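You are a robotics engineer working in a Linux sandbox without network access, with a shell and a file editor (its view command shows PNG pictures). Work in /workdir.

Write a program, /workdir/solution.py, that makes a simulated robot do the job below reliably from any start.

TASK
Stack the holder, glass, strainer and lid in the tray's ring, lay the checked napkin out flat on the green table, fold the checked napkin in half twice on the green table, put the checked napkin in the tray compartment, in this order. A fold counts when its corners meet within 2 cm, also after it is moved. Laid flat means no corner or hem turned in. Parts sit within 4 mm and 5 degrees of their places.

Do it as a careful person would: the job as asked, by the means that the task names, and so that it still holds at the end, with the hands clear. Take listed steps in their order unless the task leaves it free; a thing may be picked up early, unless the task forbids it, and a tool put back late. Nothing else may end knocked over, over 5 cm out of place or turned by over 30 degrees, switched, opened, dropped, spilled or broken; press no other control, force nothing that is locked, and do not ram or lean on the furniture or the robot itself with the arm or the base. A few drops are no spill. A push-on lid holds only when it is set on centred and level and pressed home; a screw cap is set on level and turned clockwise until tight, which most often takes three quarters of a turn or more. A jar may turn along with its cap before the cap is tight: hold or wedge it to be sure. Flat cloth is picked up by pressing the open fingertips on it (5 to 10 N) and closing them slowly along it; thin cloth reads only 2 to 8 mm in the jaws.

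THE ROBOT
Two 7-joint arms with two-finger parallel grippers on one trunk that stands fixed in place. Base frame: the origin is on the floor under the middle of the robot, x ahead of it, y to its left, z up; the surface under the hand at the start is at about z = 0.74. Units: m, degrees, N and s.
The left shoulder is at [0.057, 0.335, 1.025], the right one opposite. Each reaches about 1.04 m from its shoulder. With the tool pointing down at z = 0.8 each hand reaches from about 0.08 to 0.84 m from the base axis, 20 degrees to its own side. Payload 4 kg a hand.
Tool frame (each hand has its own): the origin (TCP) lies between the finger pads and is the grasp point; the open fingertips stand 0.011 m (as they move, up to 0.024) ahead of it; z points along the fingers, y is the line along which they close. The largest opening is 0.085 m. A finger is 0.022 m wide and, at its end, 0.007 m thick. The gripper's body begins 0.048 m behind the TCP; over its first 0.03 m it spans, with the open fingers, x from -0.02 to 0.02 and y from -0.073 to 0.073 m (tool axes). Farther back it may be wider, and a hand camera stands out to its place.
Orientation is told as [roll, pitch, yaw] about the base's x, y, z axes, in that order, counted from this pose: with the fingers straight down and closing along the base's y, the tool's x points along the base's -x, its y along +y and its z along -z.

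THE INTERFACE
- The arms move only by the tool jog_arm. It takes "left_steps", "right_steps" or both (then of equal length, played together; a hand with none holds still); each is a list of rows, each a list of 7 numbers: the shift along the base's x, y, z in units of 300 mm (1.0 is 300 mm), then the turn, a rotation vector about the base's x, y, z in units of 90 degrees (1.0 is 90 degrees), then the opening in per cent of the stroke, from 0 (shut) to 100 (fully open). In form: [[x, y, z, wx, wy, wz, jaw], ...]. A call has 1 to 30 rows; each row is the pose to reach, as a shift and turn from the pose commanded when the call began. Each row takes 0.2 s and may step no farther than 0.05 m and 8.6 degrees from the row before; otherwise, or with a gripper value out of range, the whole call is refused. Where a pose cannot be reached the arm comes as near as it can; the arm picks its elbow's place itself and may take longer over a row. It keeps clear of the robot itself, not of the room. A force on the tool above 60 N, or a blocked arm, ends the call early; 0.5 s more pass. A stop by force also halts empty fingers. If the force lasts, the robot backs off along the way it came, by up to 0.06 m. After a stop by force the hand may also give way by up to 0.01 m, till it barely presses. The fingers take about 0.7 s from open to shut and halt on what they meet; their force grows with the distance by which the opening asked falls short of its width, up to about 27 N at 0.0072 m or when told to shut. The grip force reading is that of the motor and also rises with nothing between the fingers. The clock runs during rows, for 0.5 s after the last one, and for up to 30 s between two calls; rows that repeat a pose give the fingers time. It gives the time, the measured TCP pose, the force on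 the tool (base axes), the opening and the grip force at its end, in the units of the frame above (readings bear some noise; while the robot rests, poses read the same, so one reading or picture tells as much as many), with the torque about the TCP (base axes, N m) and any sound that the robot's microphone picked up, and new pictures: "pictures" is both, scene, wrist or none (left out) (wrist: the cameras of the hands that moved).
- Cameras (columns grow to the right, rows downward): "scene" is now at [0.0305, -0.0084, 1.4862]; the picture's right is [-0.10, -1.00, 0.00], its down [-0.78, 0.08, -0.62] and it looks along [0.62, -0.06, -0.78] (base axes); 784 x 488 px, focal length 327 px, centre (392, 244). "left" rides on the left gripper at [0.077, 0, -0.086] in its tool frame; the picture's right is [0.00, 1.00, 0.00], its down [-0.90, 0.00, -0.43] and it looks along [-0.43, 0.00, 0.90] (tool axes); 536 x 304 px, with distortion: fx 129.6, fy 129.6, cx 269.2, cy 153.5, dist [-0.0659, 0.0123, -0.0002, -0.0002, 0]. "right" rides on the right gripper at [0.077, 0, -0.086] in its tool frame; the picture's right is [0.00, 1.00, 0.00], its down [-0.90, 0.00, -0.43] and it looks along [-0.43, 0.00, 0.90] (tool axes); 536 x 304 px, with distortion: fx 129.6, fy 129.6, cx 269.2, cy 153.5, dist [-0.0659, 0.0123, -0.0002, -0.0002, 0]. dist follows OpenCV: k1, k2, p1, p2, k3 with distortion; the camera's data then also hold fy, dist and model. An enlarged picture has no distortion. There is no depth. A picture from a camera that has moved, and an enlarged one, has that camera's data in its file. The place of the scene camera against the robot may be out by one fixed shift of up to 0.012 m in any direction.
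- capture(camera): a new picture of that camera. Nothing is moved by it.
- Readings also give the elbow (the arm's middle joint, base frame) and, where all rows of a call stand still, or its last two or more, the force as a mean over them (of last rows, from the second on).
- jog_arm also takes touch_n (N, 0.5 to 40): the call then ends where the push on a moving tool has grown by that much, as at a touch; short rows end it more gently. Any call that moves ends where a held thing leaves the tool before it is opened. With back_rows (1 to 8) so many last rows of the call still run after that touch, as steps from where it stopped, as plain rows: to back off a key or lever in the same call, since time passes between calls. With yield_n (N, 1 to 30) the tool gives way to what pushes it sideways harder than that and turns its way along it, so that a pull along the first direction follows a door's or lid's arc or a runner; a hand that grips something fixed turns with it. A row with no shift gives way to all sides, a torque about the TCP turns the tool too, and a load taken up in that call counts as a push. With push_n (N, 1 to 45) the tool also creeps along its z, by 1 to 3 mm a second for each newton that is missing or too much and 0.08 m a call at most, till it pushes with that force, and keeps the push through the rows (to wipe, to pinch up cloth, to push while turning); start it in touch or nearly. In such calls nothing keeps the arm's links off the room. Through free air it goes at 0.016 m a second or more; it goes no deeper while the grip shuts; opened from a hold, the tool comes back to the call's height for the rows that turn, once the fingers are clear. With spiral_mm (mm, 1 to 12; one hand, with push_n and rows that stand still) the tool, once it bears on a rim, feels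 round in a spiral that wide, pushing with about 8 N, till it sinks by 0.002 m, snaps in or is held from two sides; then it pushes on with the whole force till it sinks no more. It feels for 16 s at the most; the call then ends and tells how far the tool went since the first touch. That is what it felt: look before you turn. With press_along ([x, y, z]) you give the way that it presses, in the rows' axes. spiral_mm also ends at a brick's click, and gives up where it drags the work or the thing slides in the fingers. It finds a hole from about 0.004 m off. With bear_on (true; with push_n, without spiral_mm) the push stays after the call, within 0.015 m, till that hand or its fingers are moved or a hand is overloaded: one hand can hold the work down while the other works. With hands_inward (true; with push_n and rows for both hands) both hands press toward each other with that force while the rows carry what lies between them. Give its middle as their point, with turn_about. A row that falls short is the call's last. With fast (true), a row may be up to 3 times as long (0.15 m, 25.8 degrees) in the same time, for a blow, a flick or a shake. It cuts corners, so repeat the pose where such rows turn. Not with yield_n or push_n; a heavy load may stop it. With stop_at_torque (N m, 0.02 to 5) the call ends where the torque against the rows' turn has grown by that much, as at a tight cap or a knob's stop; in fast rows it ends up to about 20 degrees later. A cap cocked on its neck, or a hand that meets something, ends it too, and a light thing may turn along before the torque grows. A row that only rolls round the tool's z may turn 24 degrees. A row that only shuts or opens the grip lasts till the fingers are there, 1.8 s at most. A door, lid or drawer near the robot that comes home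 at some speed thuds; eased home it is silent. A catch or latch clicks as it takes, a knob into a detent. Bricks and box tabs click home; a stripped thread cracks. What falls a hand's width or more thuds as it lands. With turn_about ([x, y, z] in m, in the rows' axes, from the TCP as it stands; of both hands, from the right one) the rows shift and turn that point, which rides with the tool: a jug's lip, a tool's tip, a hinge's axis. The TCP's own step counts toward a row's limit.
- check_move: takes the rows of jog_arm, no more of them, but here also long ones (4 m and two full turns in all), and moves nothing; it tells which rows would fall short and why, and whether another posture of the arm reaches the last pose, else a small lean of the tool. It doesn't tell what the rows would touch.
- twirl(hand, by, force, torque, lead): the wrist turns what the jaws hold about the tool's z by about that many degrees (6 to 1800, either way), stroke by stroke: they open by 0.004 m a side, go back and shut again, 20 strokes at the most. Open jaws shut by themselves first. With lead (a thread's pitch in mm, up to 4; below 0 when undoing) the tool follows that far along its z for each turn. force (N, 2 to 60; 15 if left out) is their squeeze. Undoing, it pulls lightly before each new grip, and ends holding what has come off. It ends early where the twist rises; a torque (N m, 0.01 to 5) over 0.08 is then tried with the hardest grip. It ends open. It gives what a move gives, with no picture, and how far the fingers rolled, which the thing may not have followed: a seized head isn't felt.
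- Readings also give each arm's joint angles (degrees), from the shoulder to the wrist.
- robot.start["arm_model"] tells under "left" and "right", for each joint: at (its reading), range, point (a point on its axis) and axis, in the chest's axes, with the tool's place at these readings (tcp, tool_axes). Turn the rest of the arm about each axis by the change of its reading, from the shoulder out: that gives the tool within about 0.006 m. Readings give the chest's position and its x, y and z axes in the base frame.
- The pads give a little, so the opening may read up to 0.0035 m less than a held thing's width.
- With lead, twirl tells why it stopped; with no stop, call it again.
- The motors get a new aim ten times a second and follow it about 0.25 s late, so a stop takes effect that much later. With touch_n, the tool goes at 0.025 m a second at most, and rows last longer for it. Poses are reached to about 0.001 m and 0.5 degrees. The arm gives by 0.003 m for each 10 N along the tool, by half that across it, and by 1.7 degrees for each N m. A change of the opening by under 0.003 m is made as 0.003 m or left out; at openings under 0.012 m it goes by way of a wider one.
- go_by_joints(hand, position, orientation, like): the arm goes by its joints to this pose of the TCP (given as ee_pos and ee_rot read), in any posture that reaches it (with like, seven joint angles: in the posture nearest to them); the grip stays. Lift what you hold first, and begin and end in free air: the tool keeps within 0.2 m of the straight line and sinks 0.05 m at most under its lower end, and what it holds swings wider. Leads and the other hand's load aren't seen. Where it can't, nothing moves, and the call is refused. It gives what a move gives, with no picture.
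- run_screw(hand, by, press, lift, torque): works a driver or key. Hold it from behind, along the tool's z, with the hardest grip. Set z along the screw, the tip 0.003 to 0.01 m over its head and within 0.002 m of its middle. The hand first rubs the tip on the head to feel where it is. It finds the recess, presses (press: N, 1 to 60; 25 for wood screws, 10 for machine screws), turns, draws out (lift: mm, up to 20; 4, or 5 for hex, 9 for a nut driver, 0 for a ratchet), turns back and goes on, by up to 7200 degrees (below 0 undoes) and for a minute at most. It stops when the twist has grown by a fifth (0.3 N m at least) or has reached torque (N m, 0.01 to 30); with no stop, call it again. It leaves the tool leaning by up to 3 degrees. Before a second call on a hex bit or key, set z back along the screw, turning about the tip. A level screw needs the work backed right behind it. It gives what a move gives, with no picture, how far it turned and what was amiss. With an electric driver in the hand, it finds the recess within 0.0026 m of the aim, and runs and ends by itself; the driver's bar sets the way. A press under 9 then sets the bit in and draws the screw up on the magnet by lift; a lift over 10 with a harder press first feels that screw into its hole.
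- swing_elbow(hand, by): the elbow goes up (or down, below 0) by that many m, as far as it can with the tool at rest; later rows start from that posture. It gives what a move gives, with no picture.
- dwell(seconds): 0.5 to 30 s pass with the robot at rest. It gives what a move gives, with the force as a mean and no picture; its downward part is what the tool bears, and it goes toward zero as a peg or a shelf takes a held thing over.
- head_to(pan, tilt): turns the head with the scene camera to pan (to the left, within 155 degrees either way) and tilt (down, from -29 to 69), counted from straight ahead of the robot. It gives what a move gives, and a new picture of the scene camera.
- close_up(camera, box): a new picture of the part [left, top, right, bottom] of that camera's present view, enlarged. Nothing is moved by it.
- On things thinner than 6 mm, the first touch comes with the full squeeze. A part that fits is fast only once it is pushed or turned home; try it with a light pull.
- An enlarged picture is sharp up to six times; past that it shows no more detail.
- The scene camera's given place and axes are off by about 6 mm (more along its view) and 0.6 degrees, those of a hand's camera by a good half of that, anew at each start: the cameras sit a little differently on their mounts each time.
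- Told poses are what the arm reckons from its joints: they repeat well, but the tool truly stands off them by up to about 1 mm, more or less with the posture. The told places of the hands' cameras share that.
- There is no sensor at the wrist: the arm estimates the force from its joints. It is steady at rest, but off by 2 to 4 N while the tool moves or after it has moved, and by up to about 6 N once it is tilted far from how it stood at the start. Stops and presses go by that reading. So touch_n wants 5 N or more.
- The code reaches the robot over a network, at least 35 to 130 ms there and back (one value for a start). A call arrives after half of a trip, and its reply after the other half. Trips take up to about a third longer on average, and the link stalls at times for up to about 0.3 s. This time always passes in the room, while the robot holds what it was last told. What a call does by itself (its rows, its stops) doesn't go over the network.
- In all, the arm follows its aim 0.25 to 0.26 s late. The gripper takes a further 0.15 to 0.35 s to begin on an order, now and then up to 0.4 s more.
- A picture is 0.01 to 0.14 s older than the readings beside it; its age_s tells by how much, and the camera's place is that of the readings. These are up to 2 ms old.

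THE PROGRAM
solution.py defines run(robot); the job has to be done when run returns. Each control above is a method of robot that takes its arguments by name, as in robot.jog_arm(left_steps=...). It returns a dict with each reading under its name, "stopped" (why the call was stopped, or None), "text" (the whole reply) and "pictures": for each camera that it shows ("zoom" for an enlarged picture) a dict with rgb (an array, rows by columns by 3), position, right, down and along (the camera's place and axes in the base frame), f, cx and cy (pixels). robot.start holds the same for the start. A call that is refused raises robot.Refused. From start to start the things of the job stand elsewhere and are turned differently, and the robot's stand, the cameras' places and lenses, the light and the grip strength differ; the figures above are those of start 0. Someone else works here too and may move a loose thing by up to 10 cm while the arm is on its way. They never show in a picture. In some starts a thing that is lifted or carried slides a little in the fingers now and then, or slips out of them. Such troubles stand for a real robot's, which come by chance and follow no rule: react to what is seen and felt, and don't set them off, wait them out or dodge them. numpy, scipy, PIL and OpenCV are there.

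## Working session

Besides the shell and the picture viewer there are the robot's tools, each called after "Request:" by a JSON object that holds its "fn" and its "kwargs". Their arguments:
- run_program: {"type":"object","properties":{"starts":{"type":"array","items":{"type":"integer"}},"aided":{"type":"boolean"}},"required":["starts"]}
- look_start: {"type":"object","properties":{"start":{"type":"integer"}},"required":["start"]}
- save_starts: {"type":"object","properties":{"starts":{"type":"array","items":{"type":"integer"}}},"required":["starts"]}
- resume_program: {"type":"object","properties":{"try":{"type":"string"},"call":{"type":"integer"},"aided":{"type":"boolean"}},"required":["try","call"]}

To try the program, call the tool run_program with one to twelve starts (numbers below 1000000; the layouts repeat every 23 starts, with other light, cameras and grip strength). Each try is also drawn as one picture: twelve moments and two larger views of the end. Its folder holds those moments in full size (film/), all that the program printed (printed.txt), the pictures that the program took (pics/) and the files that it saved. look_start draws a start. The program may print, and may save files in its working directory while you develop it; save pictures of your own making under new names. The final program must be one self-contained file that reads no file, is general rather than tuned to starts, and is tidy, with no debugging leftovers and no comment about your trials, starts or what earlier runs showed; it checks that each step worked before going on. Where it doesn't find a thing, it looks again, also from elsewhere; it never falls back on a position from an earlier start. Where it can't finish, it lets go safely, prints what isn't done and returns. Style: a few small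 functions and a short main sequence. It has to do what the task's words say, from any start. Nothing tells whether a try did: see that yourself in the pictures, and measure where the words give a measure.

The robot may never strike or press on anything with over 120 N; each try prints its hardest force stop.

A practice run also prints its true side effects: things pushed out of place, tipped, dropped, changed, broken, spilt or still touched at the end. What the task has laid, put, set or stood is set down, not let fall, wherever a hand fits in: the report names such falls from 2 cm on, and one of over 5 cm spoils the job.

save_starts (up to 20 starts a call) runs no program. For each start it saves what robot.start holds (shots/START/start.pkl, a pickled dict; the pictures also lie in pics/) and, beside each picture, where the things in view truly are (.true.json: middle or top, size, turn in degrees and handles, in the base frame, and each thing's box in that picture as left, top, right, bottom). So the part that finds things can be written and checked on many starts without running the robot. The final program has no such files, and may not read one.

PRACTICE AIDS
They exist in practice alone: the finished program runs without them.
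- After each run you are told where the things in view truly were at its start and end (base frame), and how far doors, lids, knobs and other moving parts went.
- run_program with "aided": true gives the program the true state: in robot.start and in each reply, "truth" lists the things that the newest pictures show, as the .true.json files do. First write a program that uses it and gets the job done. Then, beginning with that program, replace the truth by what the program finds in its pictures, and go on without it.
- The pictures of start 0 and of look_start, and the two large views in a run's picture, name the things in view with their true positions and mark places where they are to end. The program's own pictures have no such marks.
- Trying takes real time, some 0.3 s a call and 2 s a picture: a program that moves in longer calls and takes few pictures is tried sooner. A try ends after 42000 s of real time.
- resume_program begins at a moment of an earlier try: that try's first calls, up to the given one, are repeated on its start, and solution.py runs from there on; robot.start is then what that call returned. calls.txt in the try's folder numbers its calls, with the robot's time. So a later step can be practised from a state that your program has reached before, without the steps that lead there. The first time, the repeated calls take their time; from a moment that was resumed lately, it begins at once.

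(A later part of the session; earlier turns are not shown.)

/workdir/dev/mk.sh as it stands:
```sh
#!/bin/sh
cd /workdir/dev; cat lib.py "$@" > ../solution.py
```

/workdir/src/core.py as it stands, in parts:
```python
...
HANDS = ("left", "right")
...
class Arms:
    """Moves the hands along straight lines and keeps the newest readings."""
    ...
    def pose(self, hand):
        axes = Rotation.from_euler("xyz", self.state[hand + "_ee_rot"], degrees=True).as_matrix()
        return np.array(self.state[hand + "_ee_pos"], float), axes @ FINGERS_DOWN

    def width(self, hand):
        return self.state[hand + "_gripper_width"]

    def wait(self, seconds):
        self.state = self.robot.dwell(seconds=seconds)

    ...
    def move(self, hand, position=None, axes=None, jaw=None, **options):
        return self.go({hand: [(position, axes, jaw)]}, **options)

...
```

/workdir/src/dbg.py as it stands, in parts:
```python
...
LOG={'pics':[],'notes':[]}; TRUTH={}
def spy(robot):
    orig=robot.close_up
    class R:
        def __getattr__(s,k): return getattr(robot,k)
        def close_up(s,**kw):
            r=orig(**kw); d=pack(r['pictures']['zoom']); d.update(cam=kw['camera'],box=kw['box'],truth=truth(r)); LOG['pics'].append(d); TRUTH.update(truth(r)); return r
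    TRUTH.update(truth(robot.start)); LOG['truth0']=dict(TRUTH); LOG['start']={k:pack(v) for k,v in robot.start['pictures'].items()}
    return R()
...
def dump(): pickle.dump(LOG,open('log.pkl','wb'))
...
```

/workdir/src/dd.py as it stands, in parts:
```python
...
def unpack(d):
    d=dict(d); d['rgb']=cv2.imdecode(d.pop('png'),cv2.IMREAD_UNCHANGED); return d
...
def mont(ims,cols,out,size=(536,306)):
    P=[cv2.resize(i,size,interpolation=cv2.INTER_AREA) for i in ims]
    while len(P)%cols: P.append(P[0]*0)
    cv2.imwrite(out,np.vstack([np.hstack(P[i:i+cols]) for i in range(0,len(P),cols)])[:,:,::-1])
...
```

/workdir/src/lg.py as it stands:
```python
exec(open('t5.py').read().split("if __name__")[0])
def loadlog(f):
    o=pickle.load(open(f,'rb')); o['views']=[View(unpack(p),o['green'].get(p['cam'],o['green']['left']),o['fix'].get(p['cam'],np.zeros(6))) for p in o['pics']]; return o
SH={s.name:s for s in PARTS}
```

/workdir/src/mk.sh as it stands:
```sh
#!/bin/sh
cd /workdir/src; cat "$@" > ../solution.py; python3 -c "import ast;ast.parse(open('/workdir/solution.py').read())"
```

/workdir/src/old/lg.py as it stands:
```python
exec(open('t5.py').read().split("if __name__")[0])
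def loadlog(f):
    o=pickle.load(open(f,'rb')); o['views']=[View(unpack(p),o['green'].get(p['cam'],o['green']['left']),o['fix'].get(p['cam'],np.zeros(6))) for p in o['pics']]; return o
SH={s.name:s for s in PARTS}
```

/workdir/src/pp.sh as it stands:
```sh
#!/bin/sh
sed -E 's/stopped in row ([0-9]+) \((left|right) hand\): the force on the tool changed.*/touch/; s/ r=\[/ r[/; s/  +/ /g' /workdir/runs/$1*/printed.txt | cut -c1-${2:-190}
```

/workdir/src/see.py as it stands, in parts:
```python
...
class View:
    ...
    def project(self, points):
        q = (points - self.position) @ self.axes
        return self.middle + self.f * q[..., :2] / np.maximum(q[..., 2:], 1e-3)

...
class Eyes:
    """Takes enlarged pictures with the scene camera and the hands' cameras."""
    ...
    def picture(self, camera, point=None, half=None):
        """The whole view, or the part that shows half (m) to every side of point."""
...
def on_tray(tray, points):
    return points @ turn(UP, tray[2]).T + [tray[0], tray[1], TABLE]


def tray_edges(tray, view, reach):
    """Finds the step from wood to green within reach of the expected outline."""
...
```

```bash
cd /workdir/src; ./pp.sh 031_start62 170 | tail -60
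```

```text
180.0 found lid mid [0.4666 0.3783 0.761 ] tilt 0.1 score 0.35 | true ([0.461, 0.374, 0.766], 0, 121.0)
180.0 found strainer mid [0.5479 0.3981 0.7838] tilt 0.0 score 0.34 | true ([0.545, 0.398, 0.783], 0, -89.0)
180.0 found glass mid [ 0.649 -0.0873 0.7748] tilt 94.9 score 0.10 | true ([0.633, 0.53, 0.769], 87, -175.0)
186.1 found lid mid [0.468 0.3795 0.7584] tilt 0.0 score 0.32 | true ([0.461, 0.374, 0.766], 0, 121.0)
186.1 found strainer mid [0.5492 0.3989 0.782 ] tilt 0.0 score 0.26 | true ([0.545, 0.398, 0.783], 0, -89.0)
186.1 found glass mid [0.6361 0.5288 0.7717] tilt 91.1 score 0.33 | true ([0.633, 0.53, 0.769], 87, -175.0)
196.1 approach glass mid [0.6343 0.5294 0.77 ] tilt 89.6 score 0.32 | true ([0.633, 0.53, 0.769], 87, -175.0)
199.2 approach glass mid [0.6341 0.529 0.77 ] tilt 89.7 score 0.31 | true ([0.633, 0.53, 0.769], 87, -175.0)
gripped t=205.7 left p=[0.6281, 0.5683, 0.7724] r[7.2, -34.7, -86.6] F=[-2.1, -1.1, 0.8] w=0.0605 g=21.8 
lifted t=206.9 left p=[0.6277, 0.5685, 0.8678] r[7.1, -34.6, -86.5] F=[-1.5, -0.7, -1.9] w=0.0605 g=21.8 
carried t=211.6 left p=[0.6872, 0.1954, 0.918] r[-0.2, 54.6, 167.5] F=[-2.1, -0.9, -0.6] w=0.0605 g=21.9 
212.3 in hand glass mid [0.6867 0.1969 0.8569] tilt 3.5 score 0.26 off [-2.8174 4.6802 1.5257] | true ([0.69, 0.196, 0.856], 4, 89.0)
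214.1 in hand glass mid [0.687 0.1951 0.8574] tilt 2.9 score 0.25 off [0.7165 0.1894 2.0186] | true ([0.691, 0.193, 0.855], 6, 90.0)
touched t=218.4 left p=[0.691, 0.1941, 0.8741] r[4.4, 54.3, 171.2] F=[-2.2, -0.2, 0.5] w=0.0599 g=22.2 touch
 short of home [0.0004 0.0001 0.0373]
219.2 in hand glass mid [0.6886 0.1955 0.8551] tilt 1.9 score 0.27 off [ 0.4047 2.3697 -0.369 ] | true ([0.692, 0.193, 0.853], 3, 90.0)
touched t=223.6 left p=[0.6903, 0.1936, 0.8739] r[4.2, 53.9, 171.0] F=[-1.6, -1.7, 0.5] w=0.0599 g=21.6 touch
 short of home [ 0. -0.0005 0.0373]
224.3 in hand glass mid [0.6881 0.1954 0.8553] tilt 2.5 score 0.27 off [-0.328 2.6659 -0.0686] | true ([0.692, 0.193, 0.853], 3, 90.0)
touched t=228.7 left p=[0.6912, 0.1951, 0.8741] r[8.4, 54.5, 174.5] F=[-1.4, -0.9, -0.6] w=0.0599 g=21.6 touch
 short of home [0.0009 0.001 0.037 ]
231.9 placed glass mid [0.6895 0.194 0.8003] tilt 1.4 score 0.36 off [ 0.9049 -1.5886 -0.6608] | true ([0.689, 0.197, 0.801], 0, 106.0)
235.7 approach strainer mid [0.5472 0.3973 0.7846] tilt 0.1 score 0.50 | true ([0.545, 0.398, 0.783], 0, -89.0)
238.6 approach strainer mid [0.5474 0.3977 0.784 ] tilt 0.0 score 0.47 | true ([0.545, 0.398, 0.783], 0, -89.0)
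gripped t=244.6 left p=[0.5442, 0.3971, 0.8167] r[0.1, 15.1, -179.7] F=[-1.2, 0.5, 3.1] w=0.0648 g=21.6 
lifted t=245.8 left p=[0.5438, 0.3972, 0.9238] r[0.1, 14.9, -179.7] F=[-1.8, -0.6, 0.2] w=0.0648 g=21.9 
carried t=247.6 left p=[0.6869, 0.1953, 0.9244] r[-0.2, 15.4, 167.4] F=[-1.6, 0.7, -0.6] w=0.0648 g=21.6 
248.4 in hand strainer mid [0.6849 0.1963 0.8922] tilt 1.9 score 0.42 off [-3.2921 1.2484 0.4403] | true ([0.685, 0.196, 0.891], 0, -102.0)
249.9 in hand strainer mid [0.69 0.1949 0.8926] tilt 2.2 score 0.42 off [ 2.0407 -0.3132 0.8084] | true ([0.69, 0.194, 0.891], 0, -102.0)
touched t=257.2 left p=[0.6911, 0.1957, 0.8579] r[0.6, 13.3, 167.7] F=[-0.8, 0.5, 2.0] w=0.0648 g=21.4 touch
 short of home [0.0011 0. 0.0025]
259.5 placed strainer mid [0.6889 0.197 0.8247] tilt 2.0 score 0.44 off [0.7013 2.2764 0.6949] | true ([0.69, 0.196, 0.824], 0, -102.0)
262.5 approach lid mid [0.4606 0.3738 0.7699] tilt 0.3 score 0.57 | true ([0.461, 0.374, 0.766], 0, 121.0)
264.6 approach lid mid [0.4607 0.3739 0.7695] tilt 0.0 score 0.47 | true ([0.461, 0.374, 0.766], 0, 121.0)
gripped t=269.8 left p=[0.4563, 0.3742, 0.7972] r[0.1, 14.9, 167.8] F=[-1.0, 0.1, 0.9] w=0.0157 g=21.3 
lifted t=271.0 left p=[0.456, 0.3749, 0.9153] r[0.1, 14.8, 167.8] F=[-1.1, 0.1, -0.9] w=0.0157 g=22.2 
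carried t=273.9 left p=[0.6837, 0.1972, 0.9156] r[-0.2, 15.2, 167.3] F=[-0.7, 0.0, -0.3] w=0.0157 g=21.3 
275.0 in hand lid mid [0.6869 0.1947 0.8855] tilt 1.0 score 0.39 off [-1.599 -1.0557 -2.1456] | true ([0.688, 0.194, 0.885], 0, 121.0)
touched t=280.2 left p=[0.6861, 0.1957, 0.893] r[0.2, 15.0, 167.6] F=[0.0, 0.0, 0.8] w=0.0157 g=21.3 touch
 short of home [ 0.0006 -0.0003 0.0007]
282.6 placed lid mid [0.6895 0.1923 0.8625] tilt 0.6 score 0.49 off [ 1.1771 -3.4253 0.0276] | true ([0.689, 0.195, 0.863], 0, 121.0)
284.7 approach lid mid [0.6907 0.1925 0.8613] tilt 0.1 score 0.46 | true ([0.689, 0.195, 0.863], 0, 121.0)
gripped t=290.0 left p=[0.6861, 0.1937, 0.8886] r[-0.1, 14.9, 167.6] F=[0.2, 0.4, 0.3] w=0.0157 g=21.6 
lifted t=290.9 left p=[0.6862, 0.1939, 0.9241] r[-0.1, 15.2, 167.5] F=[-1.0, 0.2, 0.6] w=0.0157 g=21.5 
carried t=291.7 left p=[0.6836, 0.1968, 0.9234] r[0.1, 14.7, 167.6] F=[-0.8, -0.3, 0.2] w=0.0157 g=21.9 
292.6 in hand lid mid [0.6844 0.1975 0.8888] tilt 1.3 score 0.36 off [-4.2583 1.7299 1.1473] | true ([0.686, 0.197, 0.889], 0, 121.0)
294.1 in hand lid mid [0.6889 0.1962 0.8878] tilt 1.7 score 0.36 off [0.2357 0.6196 0.1871] | true ([0.69, 0.196, 0.888], 0, 121.0)
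touched t=298.7 left p=[0.688, 0.1957, 0.8888] r[-0.1, 15.2, 167.5] F=[-0.9, 0.5, 1.5] w=0.0157 g=21.9 touch
 short of home [ 0.0017 -0.0005 0.0002]
300.9 placed lid mid [0.6899 0.1927 0.8626] tilt 0.4 score 0.51 off [ 1.5596 -3.3073 0.0703] | true ([0.69, 0.195, 0.863], 0, 121.0)
303.0 approach lid mid [0.6908 0.1929 0.8619] tilt 0.0 score 0.48 | true ([0.69, 0.195, 0.863], 0, 121.0)
gripped t=308.3 left p=[0.6859, 0.1935, 0.8902] r[-0.1, 14.9, 167.5] F=[0.0, -0.2, 0.8] w=0.0157 g=22.1 
lifted t=309.1 left p=[0.6861, 0.1941, 0.9239] r[-0.1, 14.9, 167.5] F=[-1.0, 0.9, -0.9] w=0.0157 g=21.2 
carried t=309.9 left p=[0.6839, 0.1961, 0.926] r[-0.1, 15.0, 167.5] F=[-1.3, 0.6, -0.6] w=0.0157 g=21.8 
310.7 in hand lid mid [0.6856 0.1958 0.8888] tilt 1.3 score 0.38 off [-2.9413 0.0938 1.1871] | true ([0.687, 0.195, 0.889], 0, 121.0)
312.1 in hand lid mid [0.689 0.1961 0.8879] tilt 1.4 score 0.38 off [0.4834 0.4524 0.2401] | true ([0.69, 0.196, 0.888], 0, 121.0)
touched t=316.7 left p=[0.6857, 0.1957, 0.8899] r[-0.1, 14.9, 167.5] F=[-0.9, -0.3, 1.3] w=0.0157 g=21.9 touch
 short of home [ 0.0005 -0.0004 0.0003]
318.9 placed lid mid [0.6893 0.1928 0.8625] tilt 0.6 score 0.52 off [ 1.0303 -3.2684 -0.0162] | true ([0.689, 0.195, 0.863], 0, 121.0)
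real 2617.308844566345
```

```bash
cd /workdir/src; for s in 69 62 48; do ./pp.sh 031_start$s 400 | head -5; done; cat dd.py; ls /workdir/runs | tail -22; sed -n '/^def survey/,$p' old/stack.py
```

```text
tray [ 0.5804 -0.0038 0.2299] {'scene': array([-0.0047, 0.0002, -0.0022, 0.0082, -0.0053, -0.0032]), 'left': array([-0.0016, 0.0021, -0.0035, -0.002 , 0.0059, -0.0099]), 'right': array([-0.0004, 0.0023, -0.0026, -0.0018, -0.0036, -0.0055])}
ring [ 0.6904 -0.0033 0.746 ] [ 0.6893 -0.0054 0.746 ] 0.7328784
41.5 found lid mid [0.4109 0.24 0.7623] tilt 28.8 score 0.42 | true ([0.412, 0.24, 0.763], 28, -164.0)
41.5 found strainer mid [0.5302 0.2116 0.7823] tilt 0.1 score 0.43 | true ([0.531, 0.211, 0.783], 0, -92.0)
41.5 found glass mid [0.6203 0.2302 0.7956] tilt 0.1 score 0.44 | true ([0.621, 0.229, 0.795], 0, 45.0)
tray [ 0.5803 0.1942 -0.9224] {'scene': array([-0.0052, -0.0059, -0.0039, -0.0023, 0.0164, 0.0113]), 'left': array([ 0.0025, 0.0032, -0.0077, 0.0001, -0.0085, 0.0122]), 'right': array([ 0.0013, -0.0025, 0.0001, 0.0051, -0.0092, 0.0132])}
ring [0.6903 0.1925 0.746 ] [0.6887 0.1954 0.746 ] 0.69630814
41.5 found lid mid [0.4625 0.3754 0.7674] tilt 1.0 score 0.49 | true ([0.461, 0.374, 0.766], 0, 121.0)
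41.5 found strainer mid [0.5486 0.3985 0.7828] tilt 0.0 score 0.44 | true ([0.545, 0.398, 0.783], 0, -89.0)
41.5 found glass mid [0.6341 0.5269 0.7747] tilt 88.9 score 0.25 | true ([0.633, 0.53, 0.769], 87, -175.0)
tray [ 0.6299 0.0455 -0.2435] {'scene': array([-0.0063, 0.0026, -0.0164, 0.0054, 0.0044, 0.0051]), 'left': array([-0.0059, -0.0003, 0.0013, 0.0028, -0.001 , 0.0039]), 'right': array([ 0.0032, -0.0022, -0.0023, -0.0009, 0.0025, 0.0053])}
ring [0.7398 0.045 0.746 ] [0.7394 0.0455 0.746 ] 0.72229826
40.1 found lid mid [0.4958 0.3105 0.7639] tilt 28.4 score 0.40 | true ([0.496, 0.31, 0.763], 29, -103.0)
40.1 found strainer mid [0.5745 0.2506 0.7834] tilt 0.0 score 0.45 | true ([0.575, 0.25, 0.783], 0, -90.0)
40.1 found glass mid [0.6578 0.2503 0.7957] tilt 0.4 score 0.44 | true ([0.658, 0.25, 0.795], 0, -90.0)
import pickle,cv2,numpy as np,glob
def unpack(d):
    d=dict(d); d['rgb']=cv2.imdecode(d.pop('png'),cv2.IMREAD_UNCHANGED); return d
def load(path):
    o=pickle.load(open(path,'rb')); o['views']={k:unpack(v) for k,v in o['views'].items()}; o['start']={k:unpack(v) for k,v in o['start'].items()}
    return o
def mont(ims,cols,out,size=(536,306)):
    P=[cv2.resize(i,size,interpolation=cv2.INTER_AREA) for i in ims]
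    while len(P)%cols: P.append(P[0]*0)
    cv2.imwrite(out,np.vstack([np.hstack(P[i:i+cols]) for i in range(0,len(P),cols)])[:,:,::-1])
def calibrated(f,ns):
    o=load(f); V=o['views']; g={'scene':ns['table_green'](o['start']['scene']),'left':ns['table_green'](V['full'])}
    vs={'scene':[ns['View'](V['tray'],g['scene'])],'left':[ns['View'](V[k],g['left']) for k in V if k.startswith('cal')]}
    tray,fix=ns['fit_tray'](vs,True)
    W={k:ns['View'](v,g[v['cam']],fix[v['cam']]) for k,v in V.items()}
    return o,tray,W
014_start3
015_start3
016_start3
017_start3
018_start3
019_start3
020_start3
021_start3
022_start3
023_start3
024_start23
024_start39
025_start26
026_start25
027_start25
028_start25
029_start25
030_start46
030_start47
031_start48
031_start62
031_start69
def survey(arms, eyes):
    """Measures the tray from several sides, which also tells how the cameras sit. Gives the tray and its ring."""
    tray = spot_tray(eyes.look("scene"))
    middle = on_tray(tray, np.zeros(3))
    scene, pictures = [eyes.look("scene", middle, 0.22)], []
    side = np.sign(arms.state["left_joint angles"][6])
    parked = {"right": (np.array([0.33, -0.52, 0.98]), tool(-170))}
    for yaw in (-180 - 90 * side, -180 + 90 * side):
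        arms.travel({"left": (middle + 0.03 * towards(yaw) + 0.21 * UP, tool(yaw)), **parked})
        pictures.append(eyes.picture("left", middle, 0.2))
    eyes.green["left"] = table_green(pictures[0])
    fit = fit_tray({"scene": scene, "left": [View(p, eyes.green["left"]) for p in pictures]}, calibrate=True)
    tray, eyes.fix = fit
    ring = on_tray(tray, np.array([0.11, 0, 0.006]))
    axes = tool(bearing("left", ring) - 180, 15)
    arms.travel({"left": (ring - 0.09 * axes[:, 2], axes)})
    views = eyes.both(ring)
    seen = sight(RING, views[1:], *poses_near(RING, ring, UP, 0.002 * np.eye(3)[:2], np.zeros((1, 3)), 500), np.eye(3)[:2], np.zeros((1, 3)))
    print('tray',tray,eyes.fix,'ring',ring,seen.foot,seen.score)
    eyes.picture('left')
    return tray, seen
```

```bash
cd /workdir/src; cat > /tmp/c1.py <<'E'
exec(open('lg.py').read())
ims=[]
for s in (69,62,48):
    o=loadlog(f'/workdir/runs/031_start{s}/log.pkl')
    print(s,o['tray'],{k:v for k,v in o['truth0'].get('tray',{}).items() if k in('centre','yaw','size')} or list(o['truth0']))
    for i in range(1,6):
        p=o['pics'][i]; v=o['views'][i]
        im=unpack(p)['rgb'].copy()
        pts,pix,nor=tray_edges(o['tray'],v,0.003)
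        res=((v.project(on_tray(o['tray'],pts))-pix)*nor).sum(1)
        print(' ',p['cam'],p['box'],im.shape,round(v.f),len(pts),np.round(np.percentile(res,[5,25,50,75,95]),2))
        for u,n,r in zip(pix,nor,res):
            cv2.line(im,tuple(map(int,u)),tuple(map(int,u+n*r*15)),(255,0,255),1)
        ims.append(im)
mont(ims,3,'/tmp/a.png',(640,364))
E
python3 - < /tmp/c1.py
```

```text
69 [ 0.5804 -0.0038  0.2299] ['glass holder', 'tea glass', 'tea strainer', 'strainer lid', 'checked napkin', 'green table', 'tray compartment', 'narrow board', 'tea tray']
  scene [259, 180, 500, 330] (488, 784, 3) 1022 160 [-0.33 -0.06 -0.    0.08  0.29]
  left [132, 39, 436, 211] (306, 536, 3) 209 160 [-0.25 -0.09  0.01  0.3   0.95]
  left [92, 13, 416, 196] (306, 536, 3) 196 160 [-0.75 -0.33 -0.07  0.16  0.42]
  right [122, 14, 445, 197] (306, 536, 3) 196 160 [-0.49 -0.24  0.04  0.29  0.62]
  right [101, 38, 406, 211] (306, 536, 3) 208 159 [-0.46 -0.24  0.1   0.36  0.82]
62 [ 0.5803  0.1942 -0.9224] ['glass holder', 'tea glass', 'tea strainer', 'strainer lid', 'checked napkin', 'green table', 'tray compartment', 'narrow board', 'tea tray']
  scene [207, 151, 497, 331] (488, 784, 3) 1040 160 [-0.28 -0.08  0.01  0.13  0.32]
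  left [132, 32, 441, 207] (306, 536, 3) 205 160 [-0.99 -0.45 -0.18  0.31  0.47]
  left [92, 20, 411, 201] (306, 536, 3) 199 160 [-1.   -0.37  0.06  0.34  0.47]
  right [117, 15, 436, 196] (306, 536, 3) 199 160 [-0.82 -0.44  0.07  0.42  0.5 ]
  right [111, 24, 427, 204] (306, 536, 3) 201 160 [-0.58 -0.38  0.02  0.41  0.68]
48 [ 0.6299  0.0455 -0.2435] ['glass holder', 'tea glass', 'tea strainer', 'strainer lid', 'checked napkin', 'green table', 'tray compartment', 'narrow board', 'tea tray']
  scene [235, 182, 498, 345] (488, 784, 3) 1058 160 [-0.28 -0.1  -0.02  0.06  0.3 ]
  left [132, 37, 437, 210] (306, 536, 3) 208 160 [-0.23 -0.08  0.03  0.15  0.48]
  left [92, 15, 414, 198] (306, 536, 3) 197 160 [-0.34 -0.2  -0.05  0.13  0.37]
  right [122, 13, 446, 197] (306, 536, 3) 196 160 [-0.34 -0.13 -0.01  0.16  0.39]
  right [103, 37, 407, 210] (306, 536, 3) 209 160 [-0.4  -0.22 -0.03  0.14  1.27]
```

View /tmp/a.png

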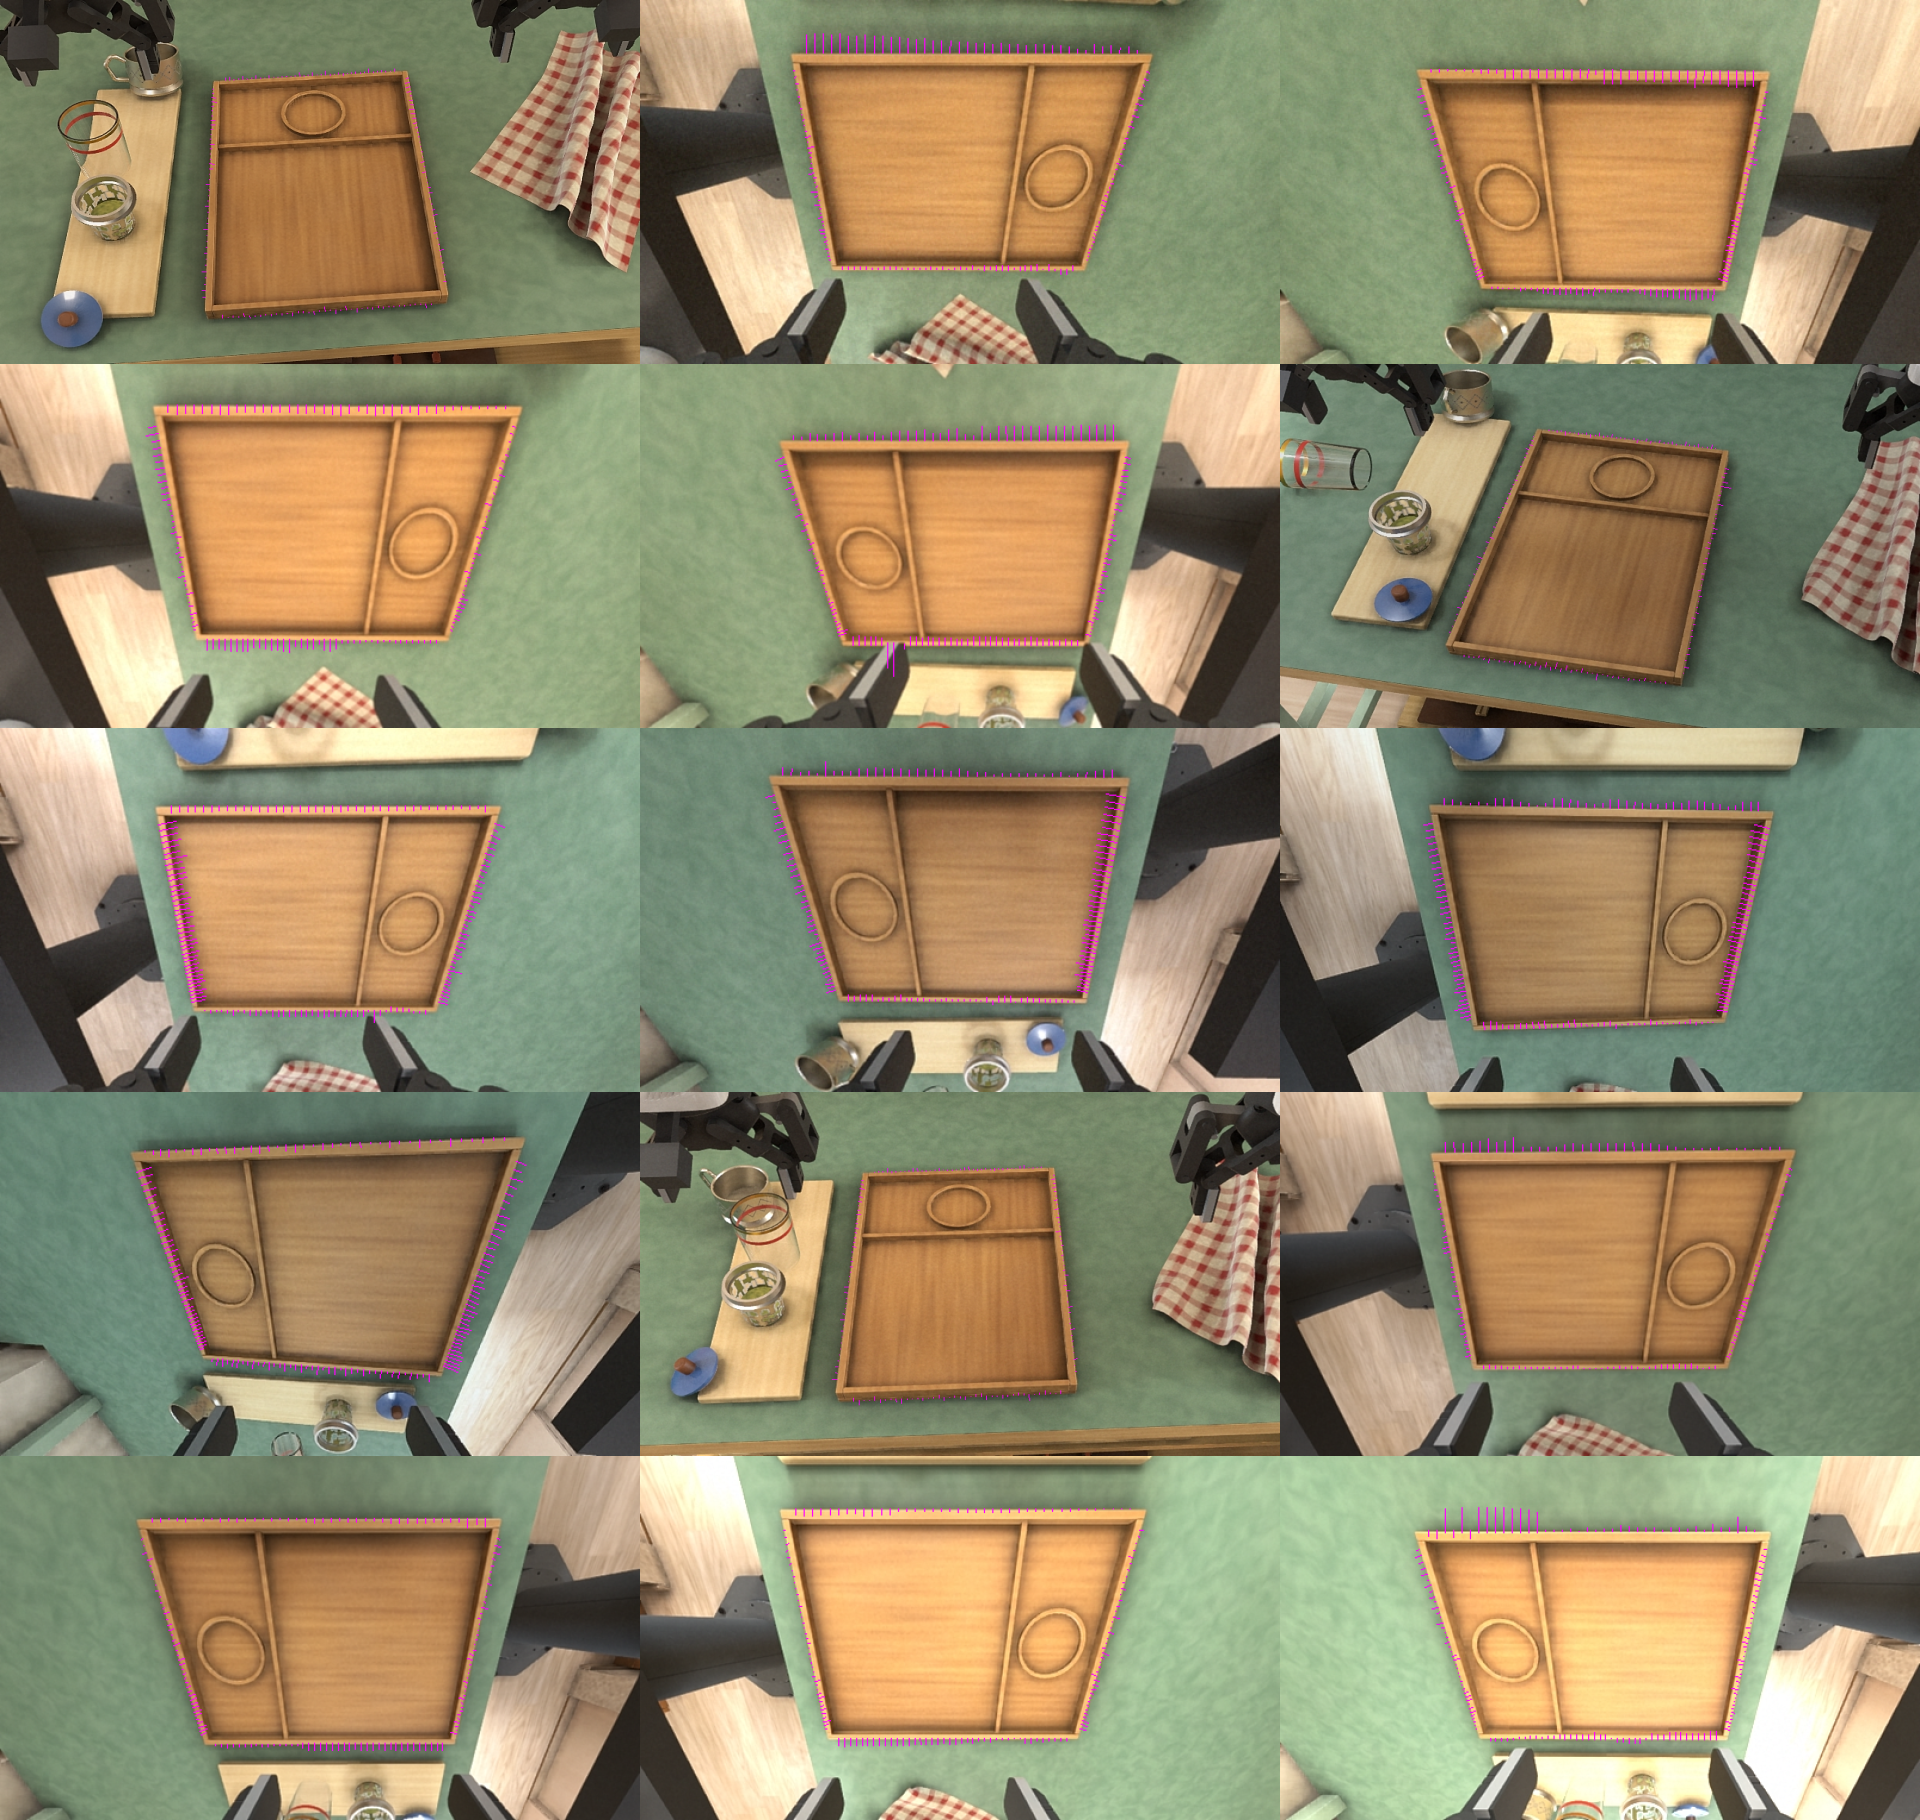

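```bash
cd /workdir/runs/031_start62; ls; head -40 calls.txt | cut -c1-260; ls pics | head; cat pics/$(ls pics | grep json | sed -n 6p)
```

```text
calls.txt
film
film.png
log.pkl
pics
printed.txt
solution.py
1 0.1 s close_up
2 0.6 s close_up
3 5.2 s jog_arm
4 8.4 s jog_arm
5 8.5 s close_up
6 13.1 s jog_arm
7 14.3 s jog_arm
8 14.4 s close_up
9 19.1 s jog_arm
10 20.1 s jog_arm
11 20.2 s close_up
12 25.0 s jog_arm
13 26.2 s jog_arm
14 26.3 s close_up
15 31.1 s jog_arm
16 36.4 s jog_arm
17 36.5 s close_up
18 38.5 s jog_arm
19 41.5 s jog_arm
20 41.6 s close_up
21 41.7 s close_up
22 50.5 s jog_arm
23 50.6 s close_up
24 50.8 s close_up
25 53.2 s jog_arm
26 53.3 s close_up
27 53.4 s close_up
28 55.5 s jog_arm
29 58.8 s jog_arm
30 60.6 s jog_arm
31 61.7 s jog_arm
32 65.1 s jog_arm
33 65.9 s jog_arm
34 66.0 s close_up
35 66.1 s close_up
36 67.5 s jog_arm
37 67.6 s close_up
38 67.7 s close_up
39 69.2 s jog_arm
40 69.3 s close_up
000_left.json
000_left.png
000_right.json
000_right.png
000_scene.json
000_scene.png
001_zoom.json
001_zoom.png
002_zoom.json
002_zoom.png
{"position": [0.5363, 0.2618, 1.0403], "right": [1.0, -0.0016, -0.0006], "down": [-0.0012, -0.9031, 0.4295], "along": [-0.0012, -0.4295, -0.9031], "f": 205.4, "cx": 237.7, "cy": 211.8, "age_s": 0.041}
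```

```bash
cd /workdir/src; cat > /tmp/c2.py <<'E'
exec(open('lg.py').read())
ims=[]
for s in (69,62,48):
    o=loadlog(f'/workdir/runs/031_start{s}/log.pkl')
    n=[n for n in o['notes'] if n['tag']=='approach'][0]
    for i in (6,n['n']-1):
        p=unpack(o['pics'][i]); print(p['box'],p['f']); ims.append(p['rgb'])
mont(ims,2,'/tmp/a.png',(1072,612))
E
python3 - < /tmp/c2.py
```

```text
[183, 98, 358, 197] 381.5
[194, 99, 343, 183] 451.6
[183, 98, 355, 196] 388.4
[194, 100, 343, 185] 451.6
[184, 99, 363, 200] 372.4
[198, 100, 348, 185] 448.6
```

View /tmp/a.png

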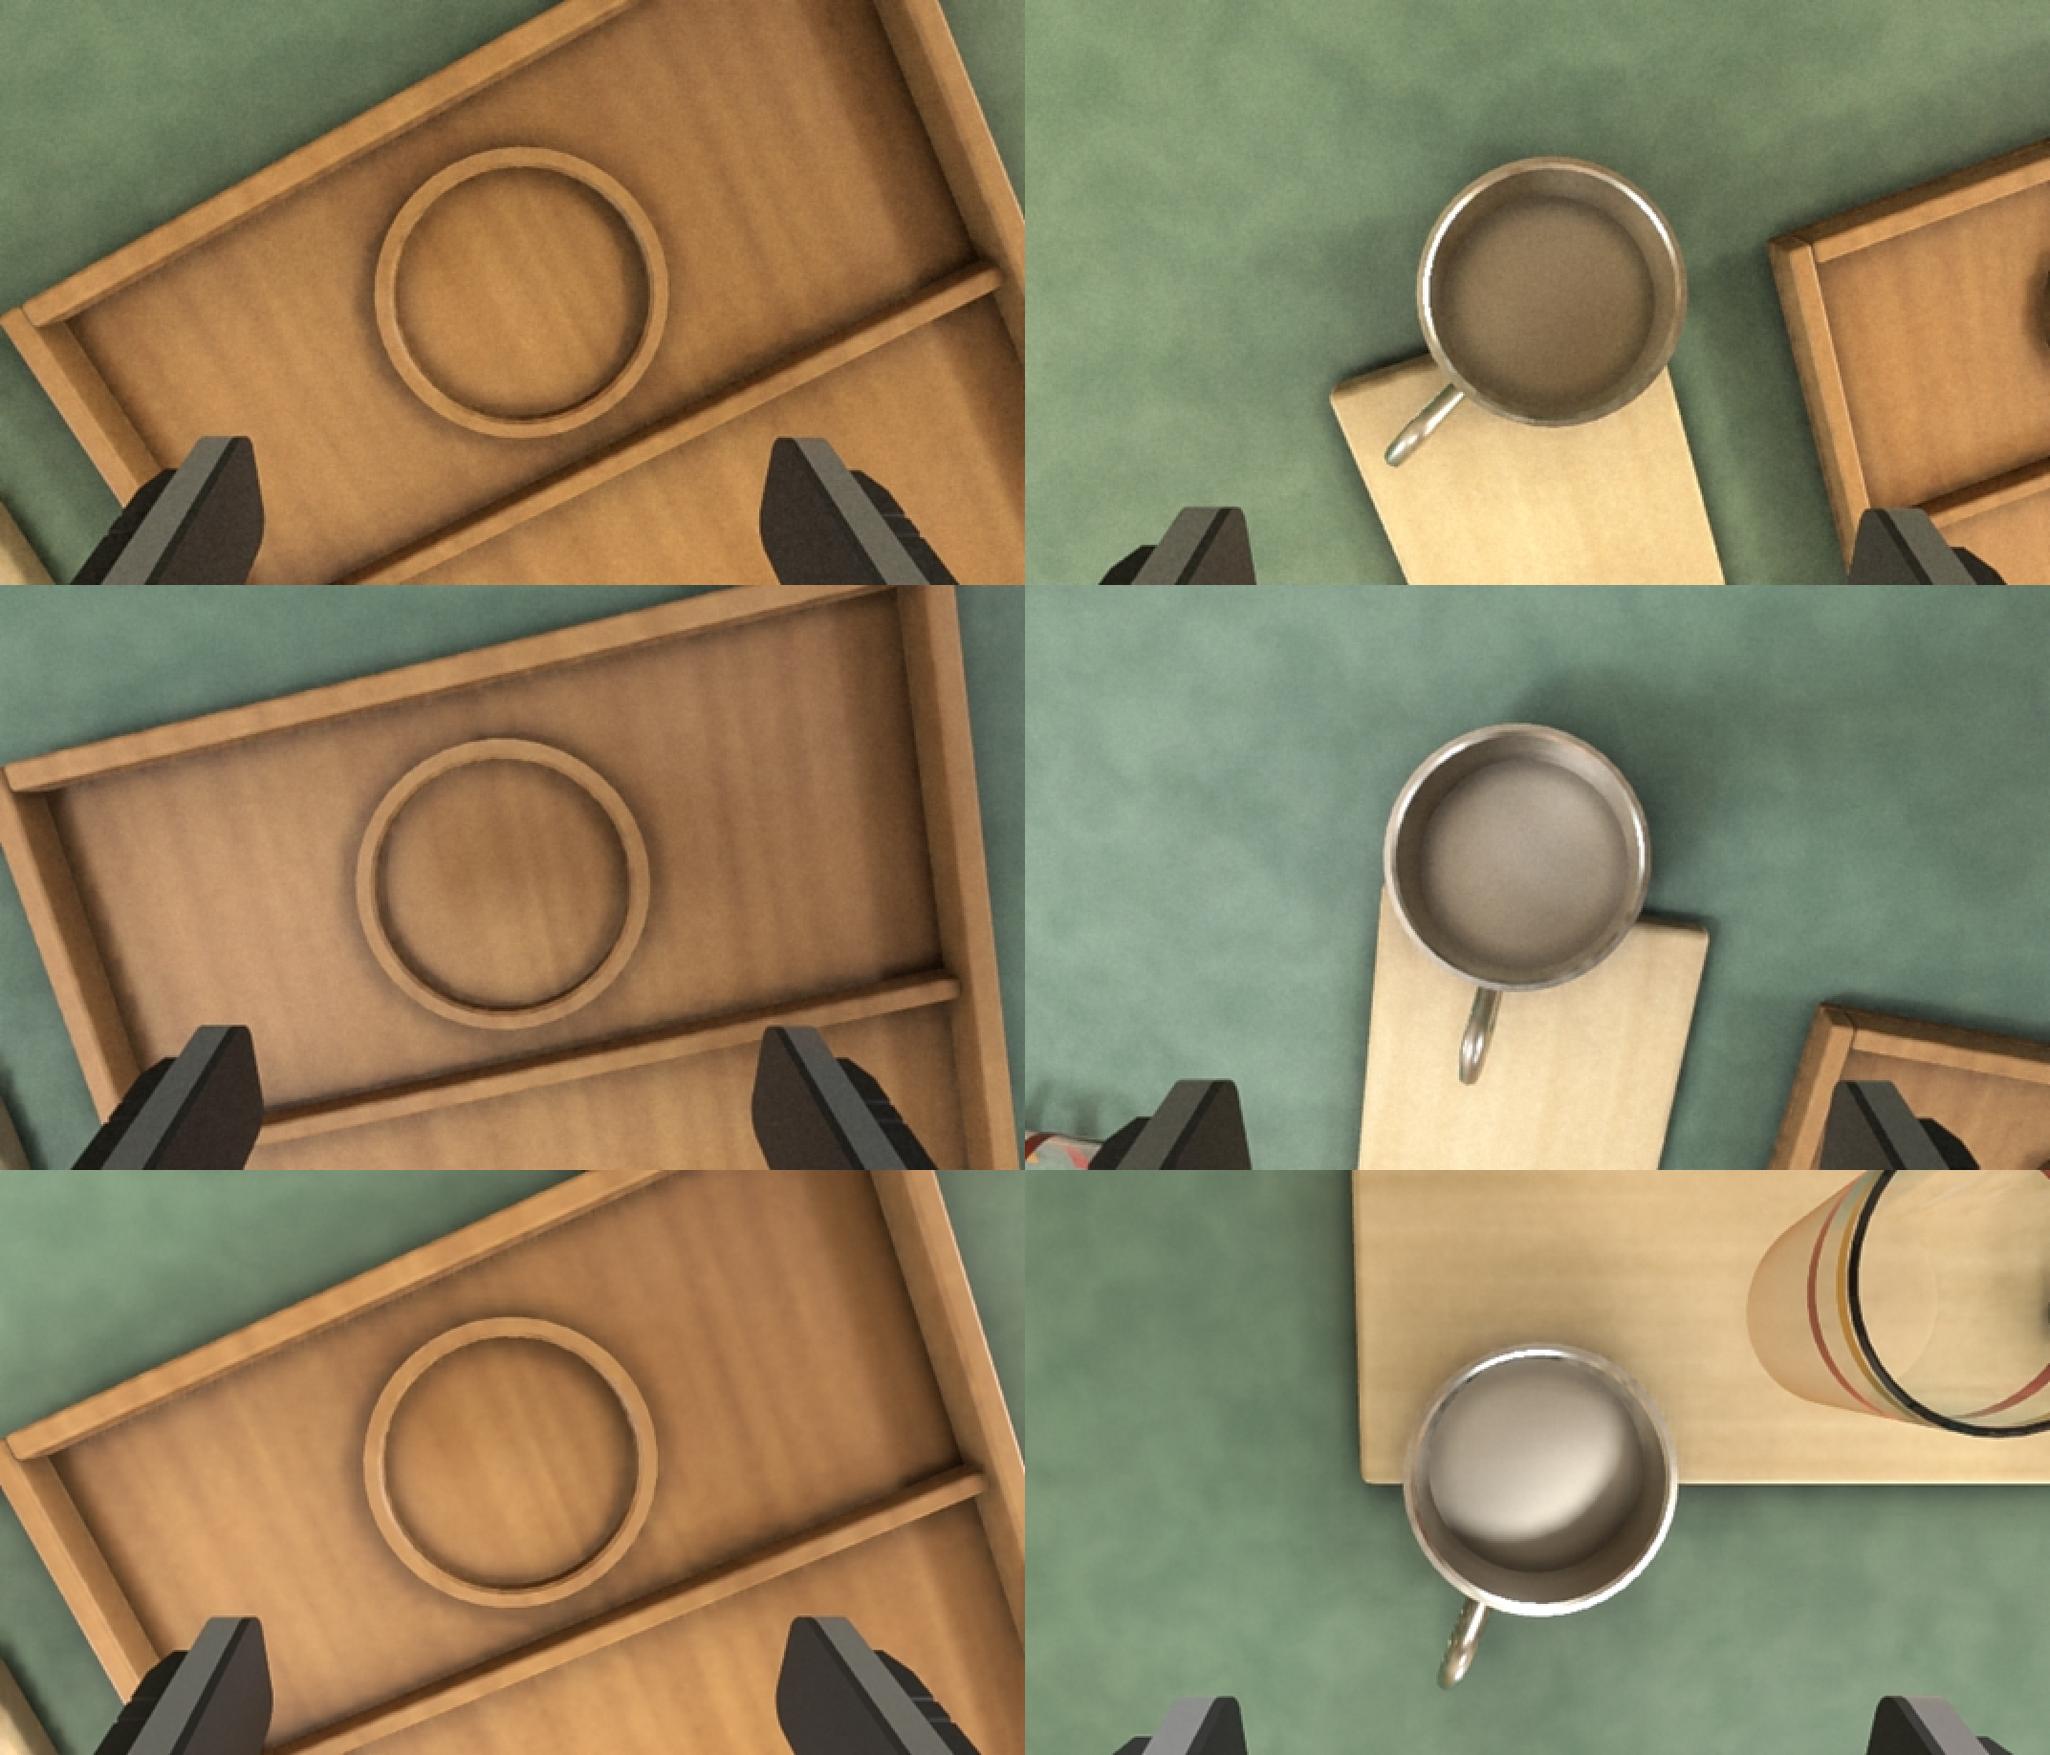

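```bash
cd /workdir/src; cat > x5.py <<'E'
def run(robot):
    robot=spy(robot); arms=Arms(robot); eyes=Eyes(robot,arms); LOG['pose']={h:arms.pose(h) for h in HANDS}; LOG['w']={h:arms.width(h) for h in HANDS}
    for h in HANDS:
        p,a=arms.pose(h); eyes.picture(h,p,0.036)
    dump()
    if abs(robot.start['left_ee_pos'][1]-0.64)<1e-3:
        for d,step in (((0.2,-0.2,0),0.045),((0,0,-0.05),0.045),((-0.004,0,0),0.045),((-0.2,0.1,0),0.045),((0,0.002,0),0.045)):
            p,a=arms.pose('left'); g=p+d; arms.move('left',g,step=step); print(d,'end',(arms.pose('left')[0]-g)*1000,arms.state['left_ee_rot'])
            r=robot.close_up(camera='left',box=[200,100,300,160]); print('  pic',r.get('left_ee_pos') and (np.array(r['left_ee_pos'])-g)*1000, r['pictures']['zoom']['position'])
            for k in range(2):
                arms.wait(0.5); print('  dwell',(arms.pose('left')[0]-g)*1000,arms.state['left_ee_rot'])
            r=robot.close_up(camera='left',box=[200,100,300,160]); print('  pic',r['pictures']['zoom']['position'])
E
./mk.sh core.py see.py parts.py dbg.py x5.py
```

```text
(no output)
```

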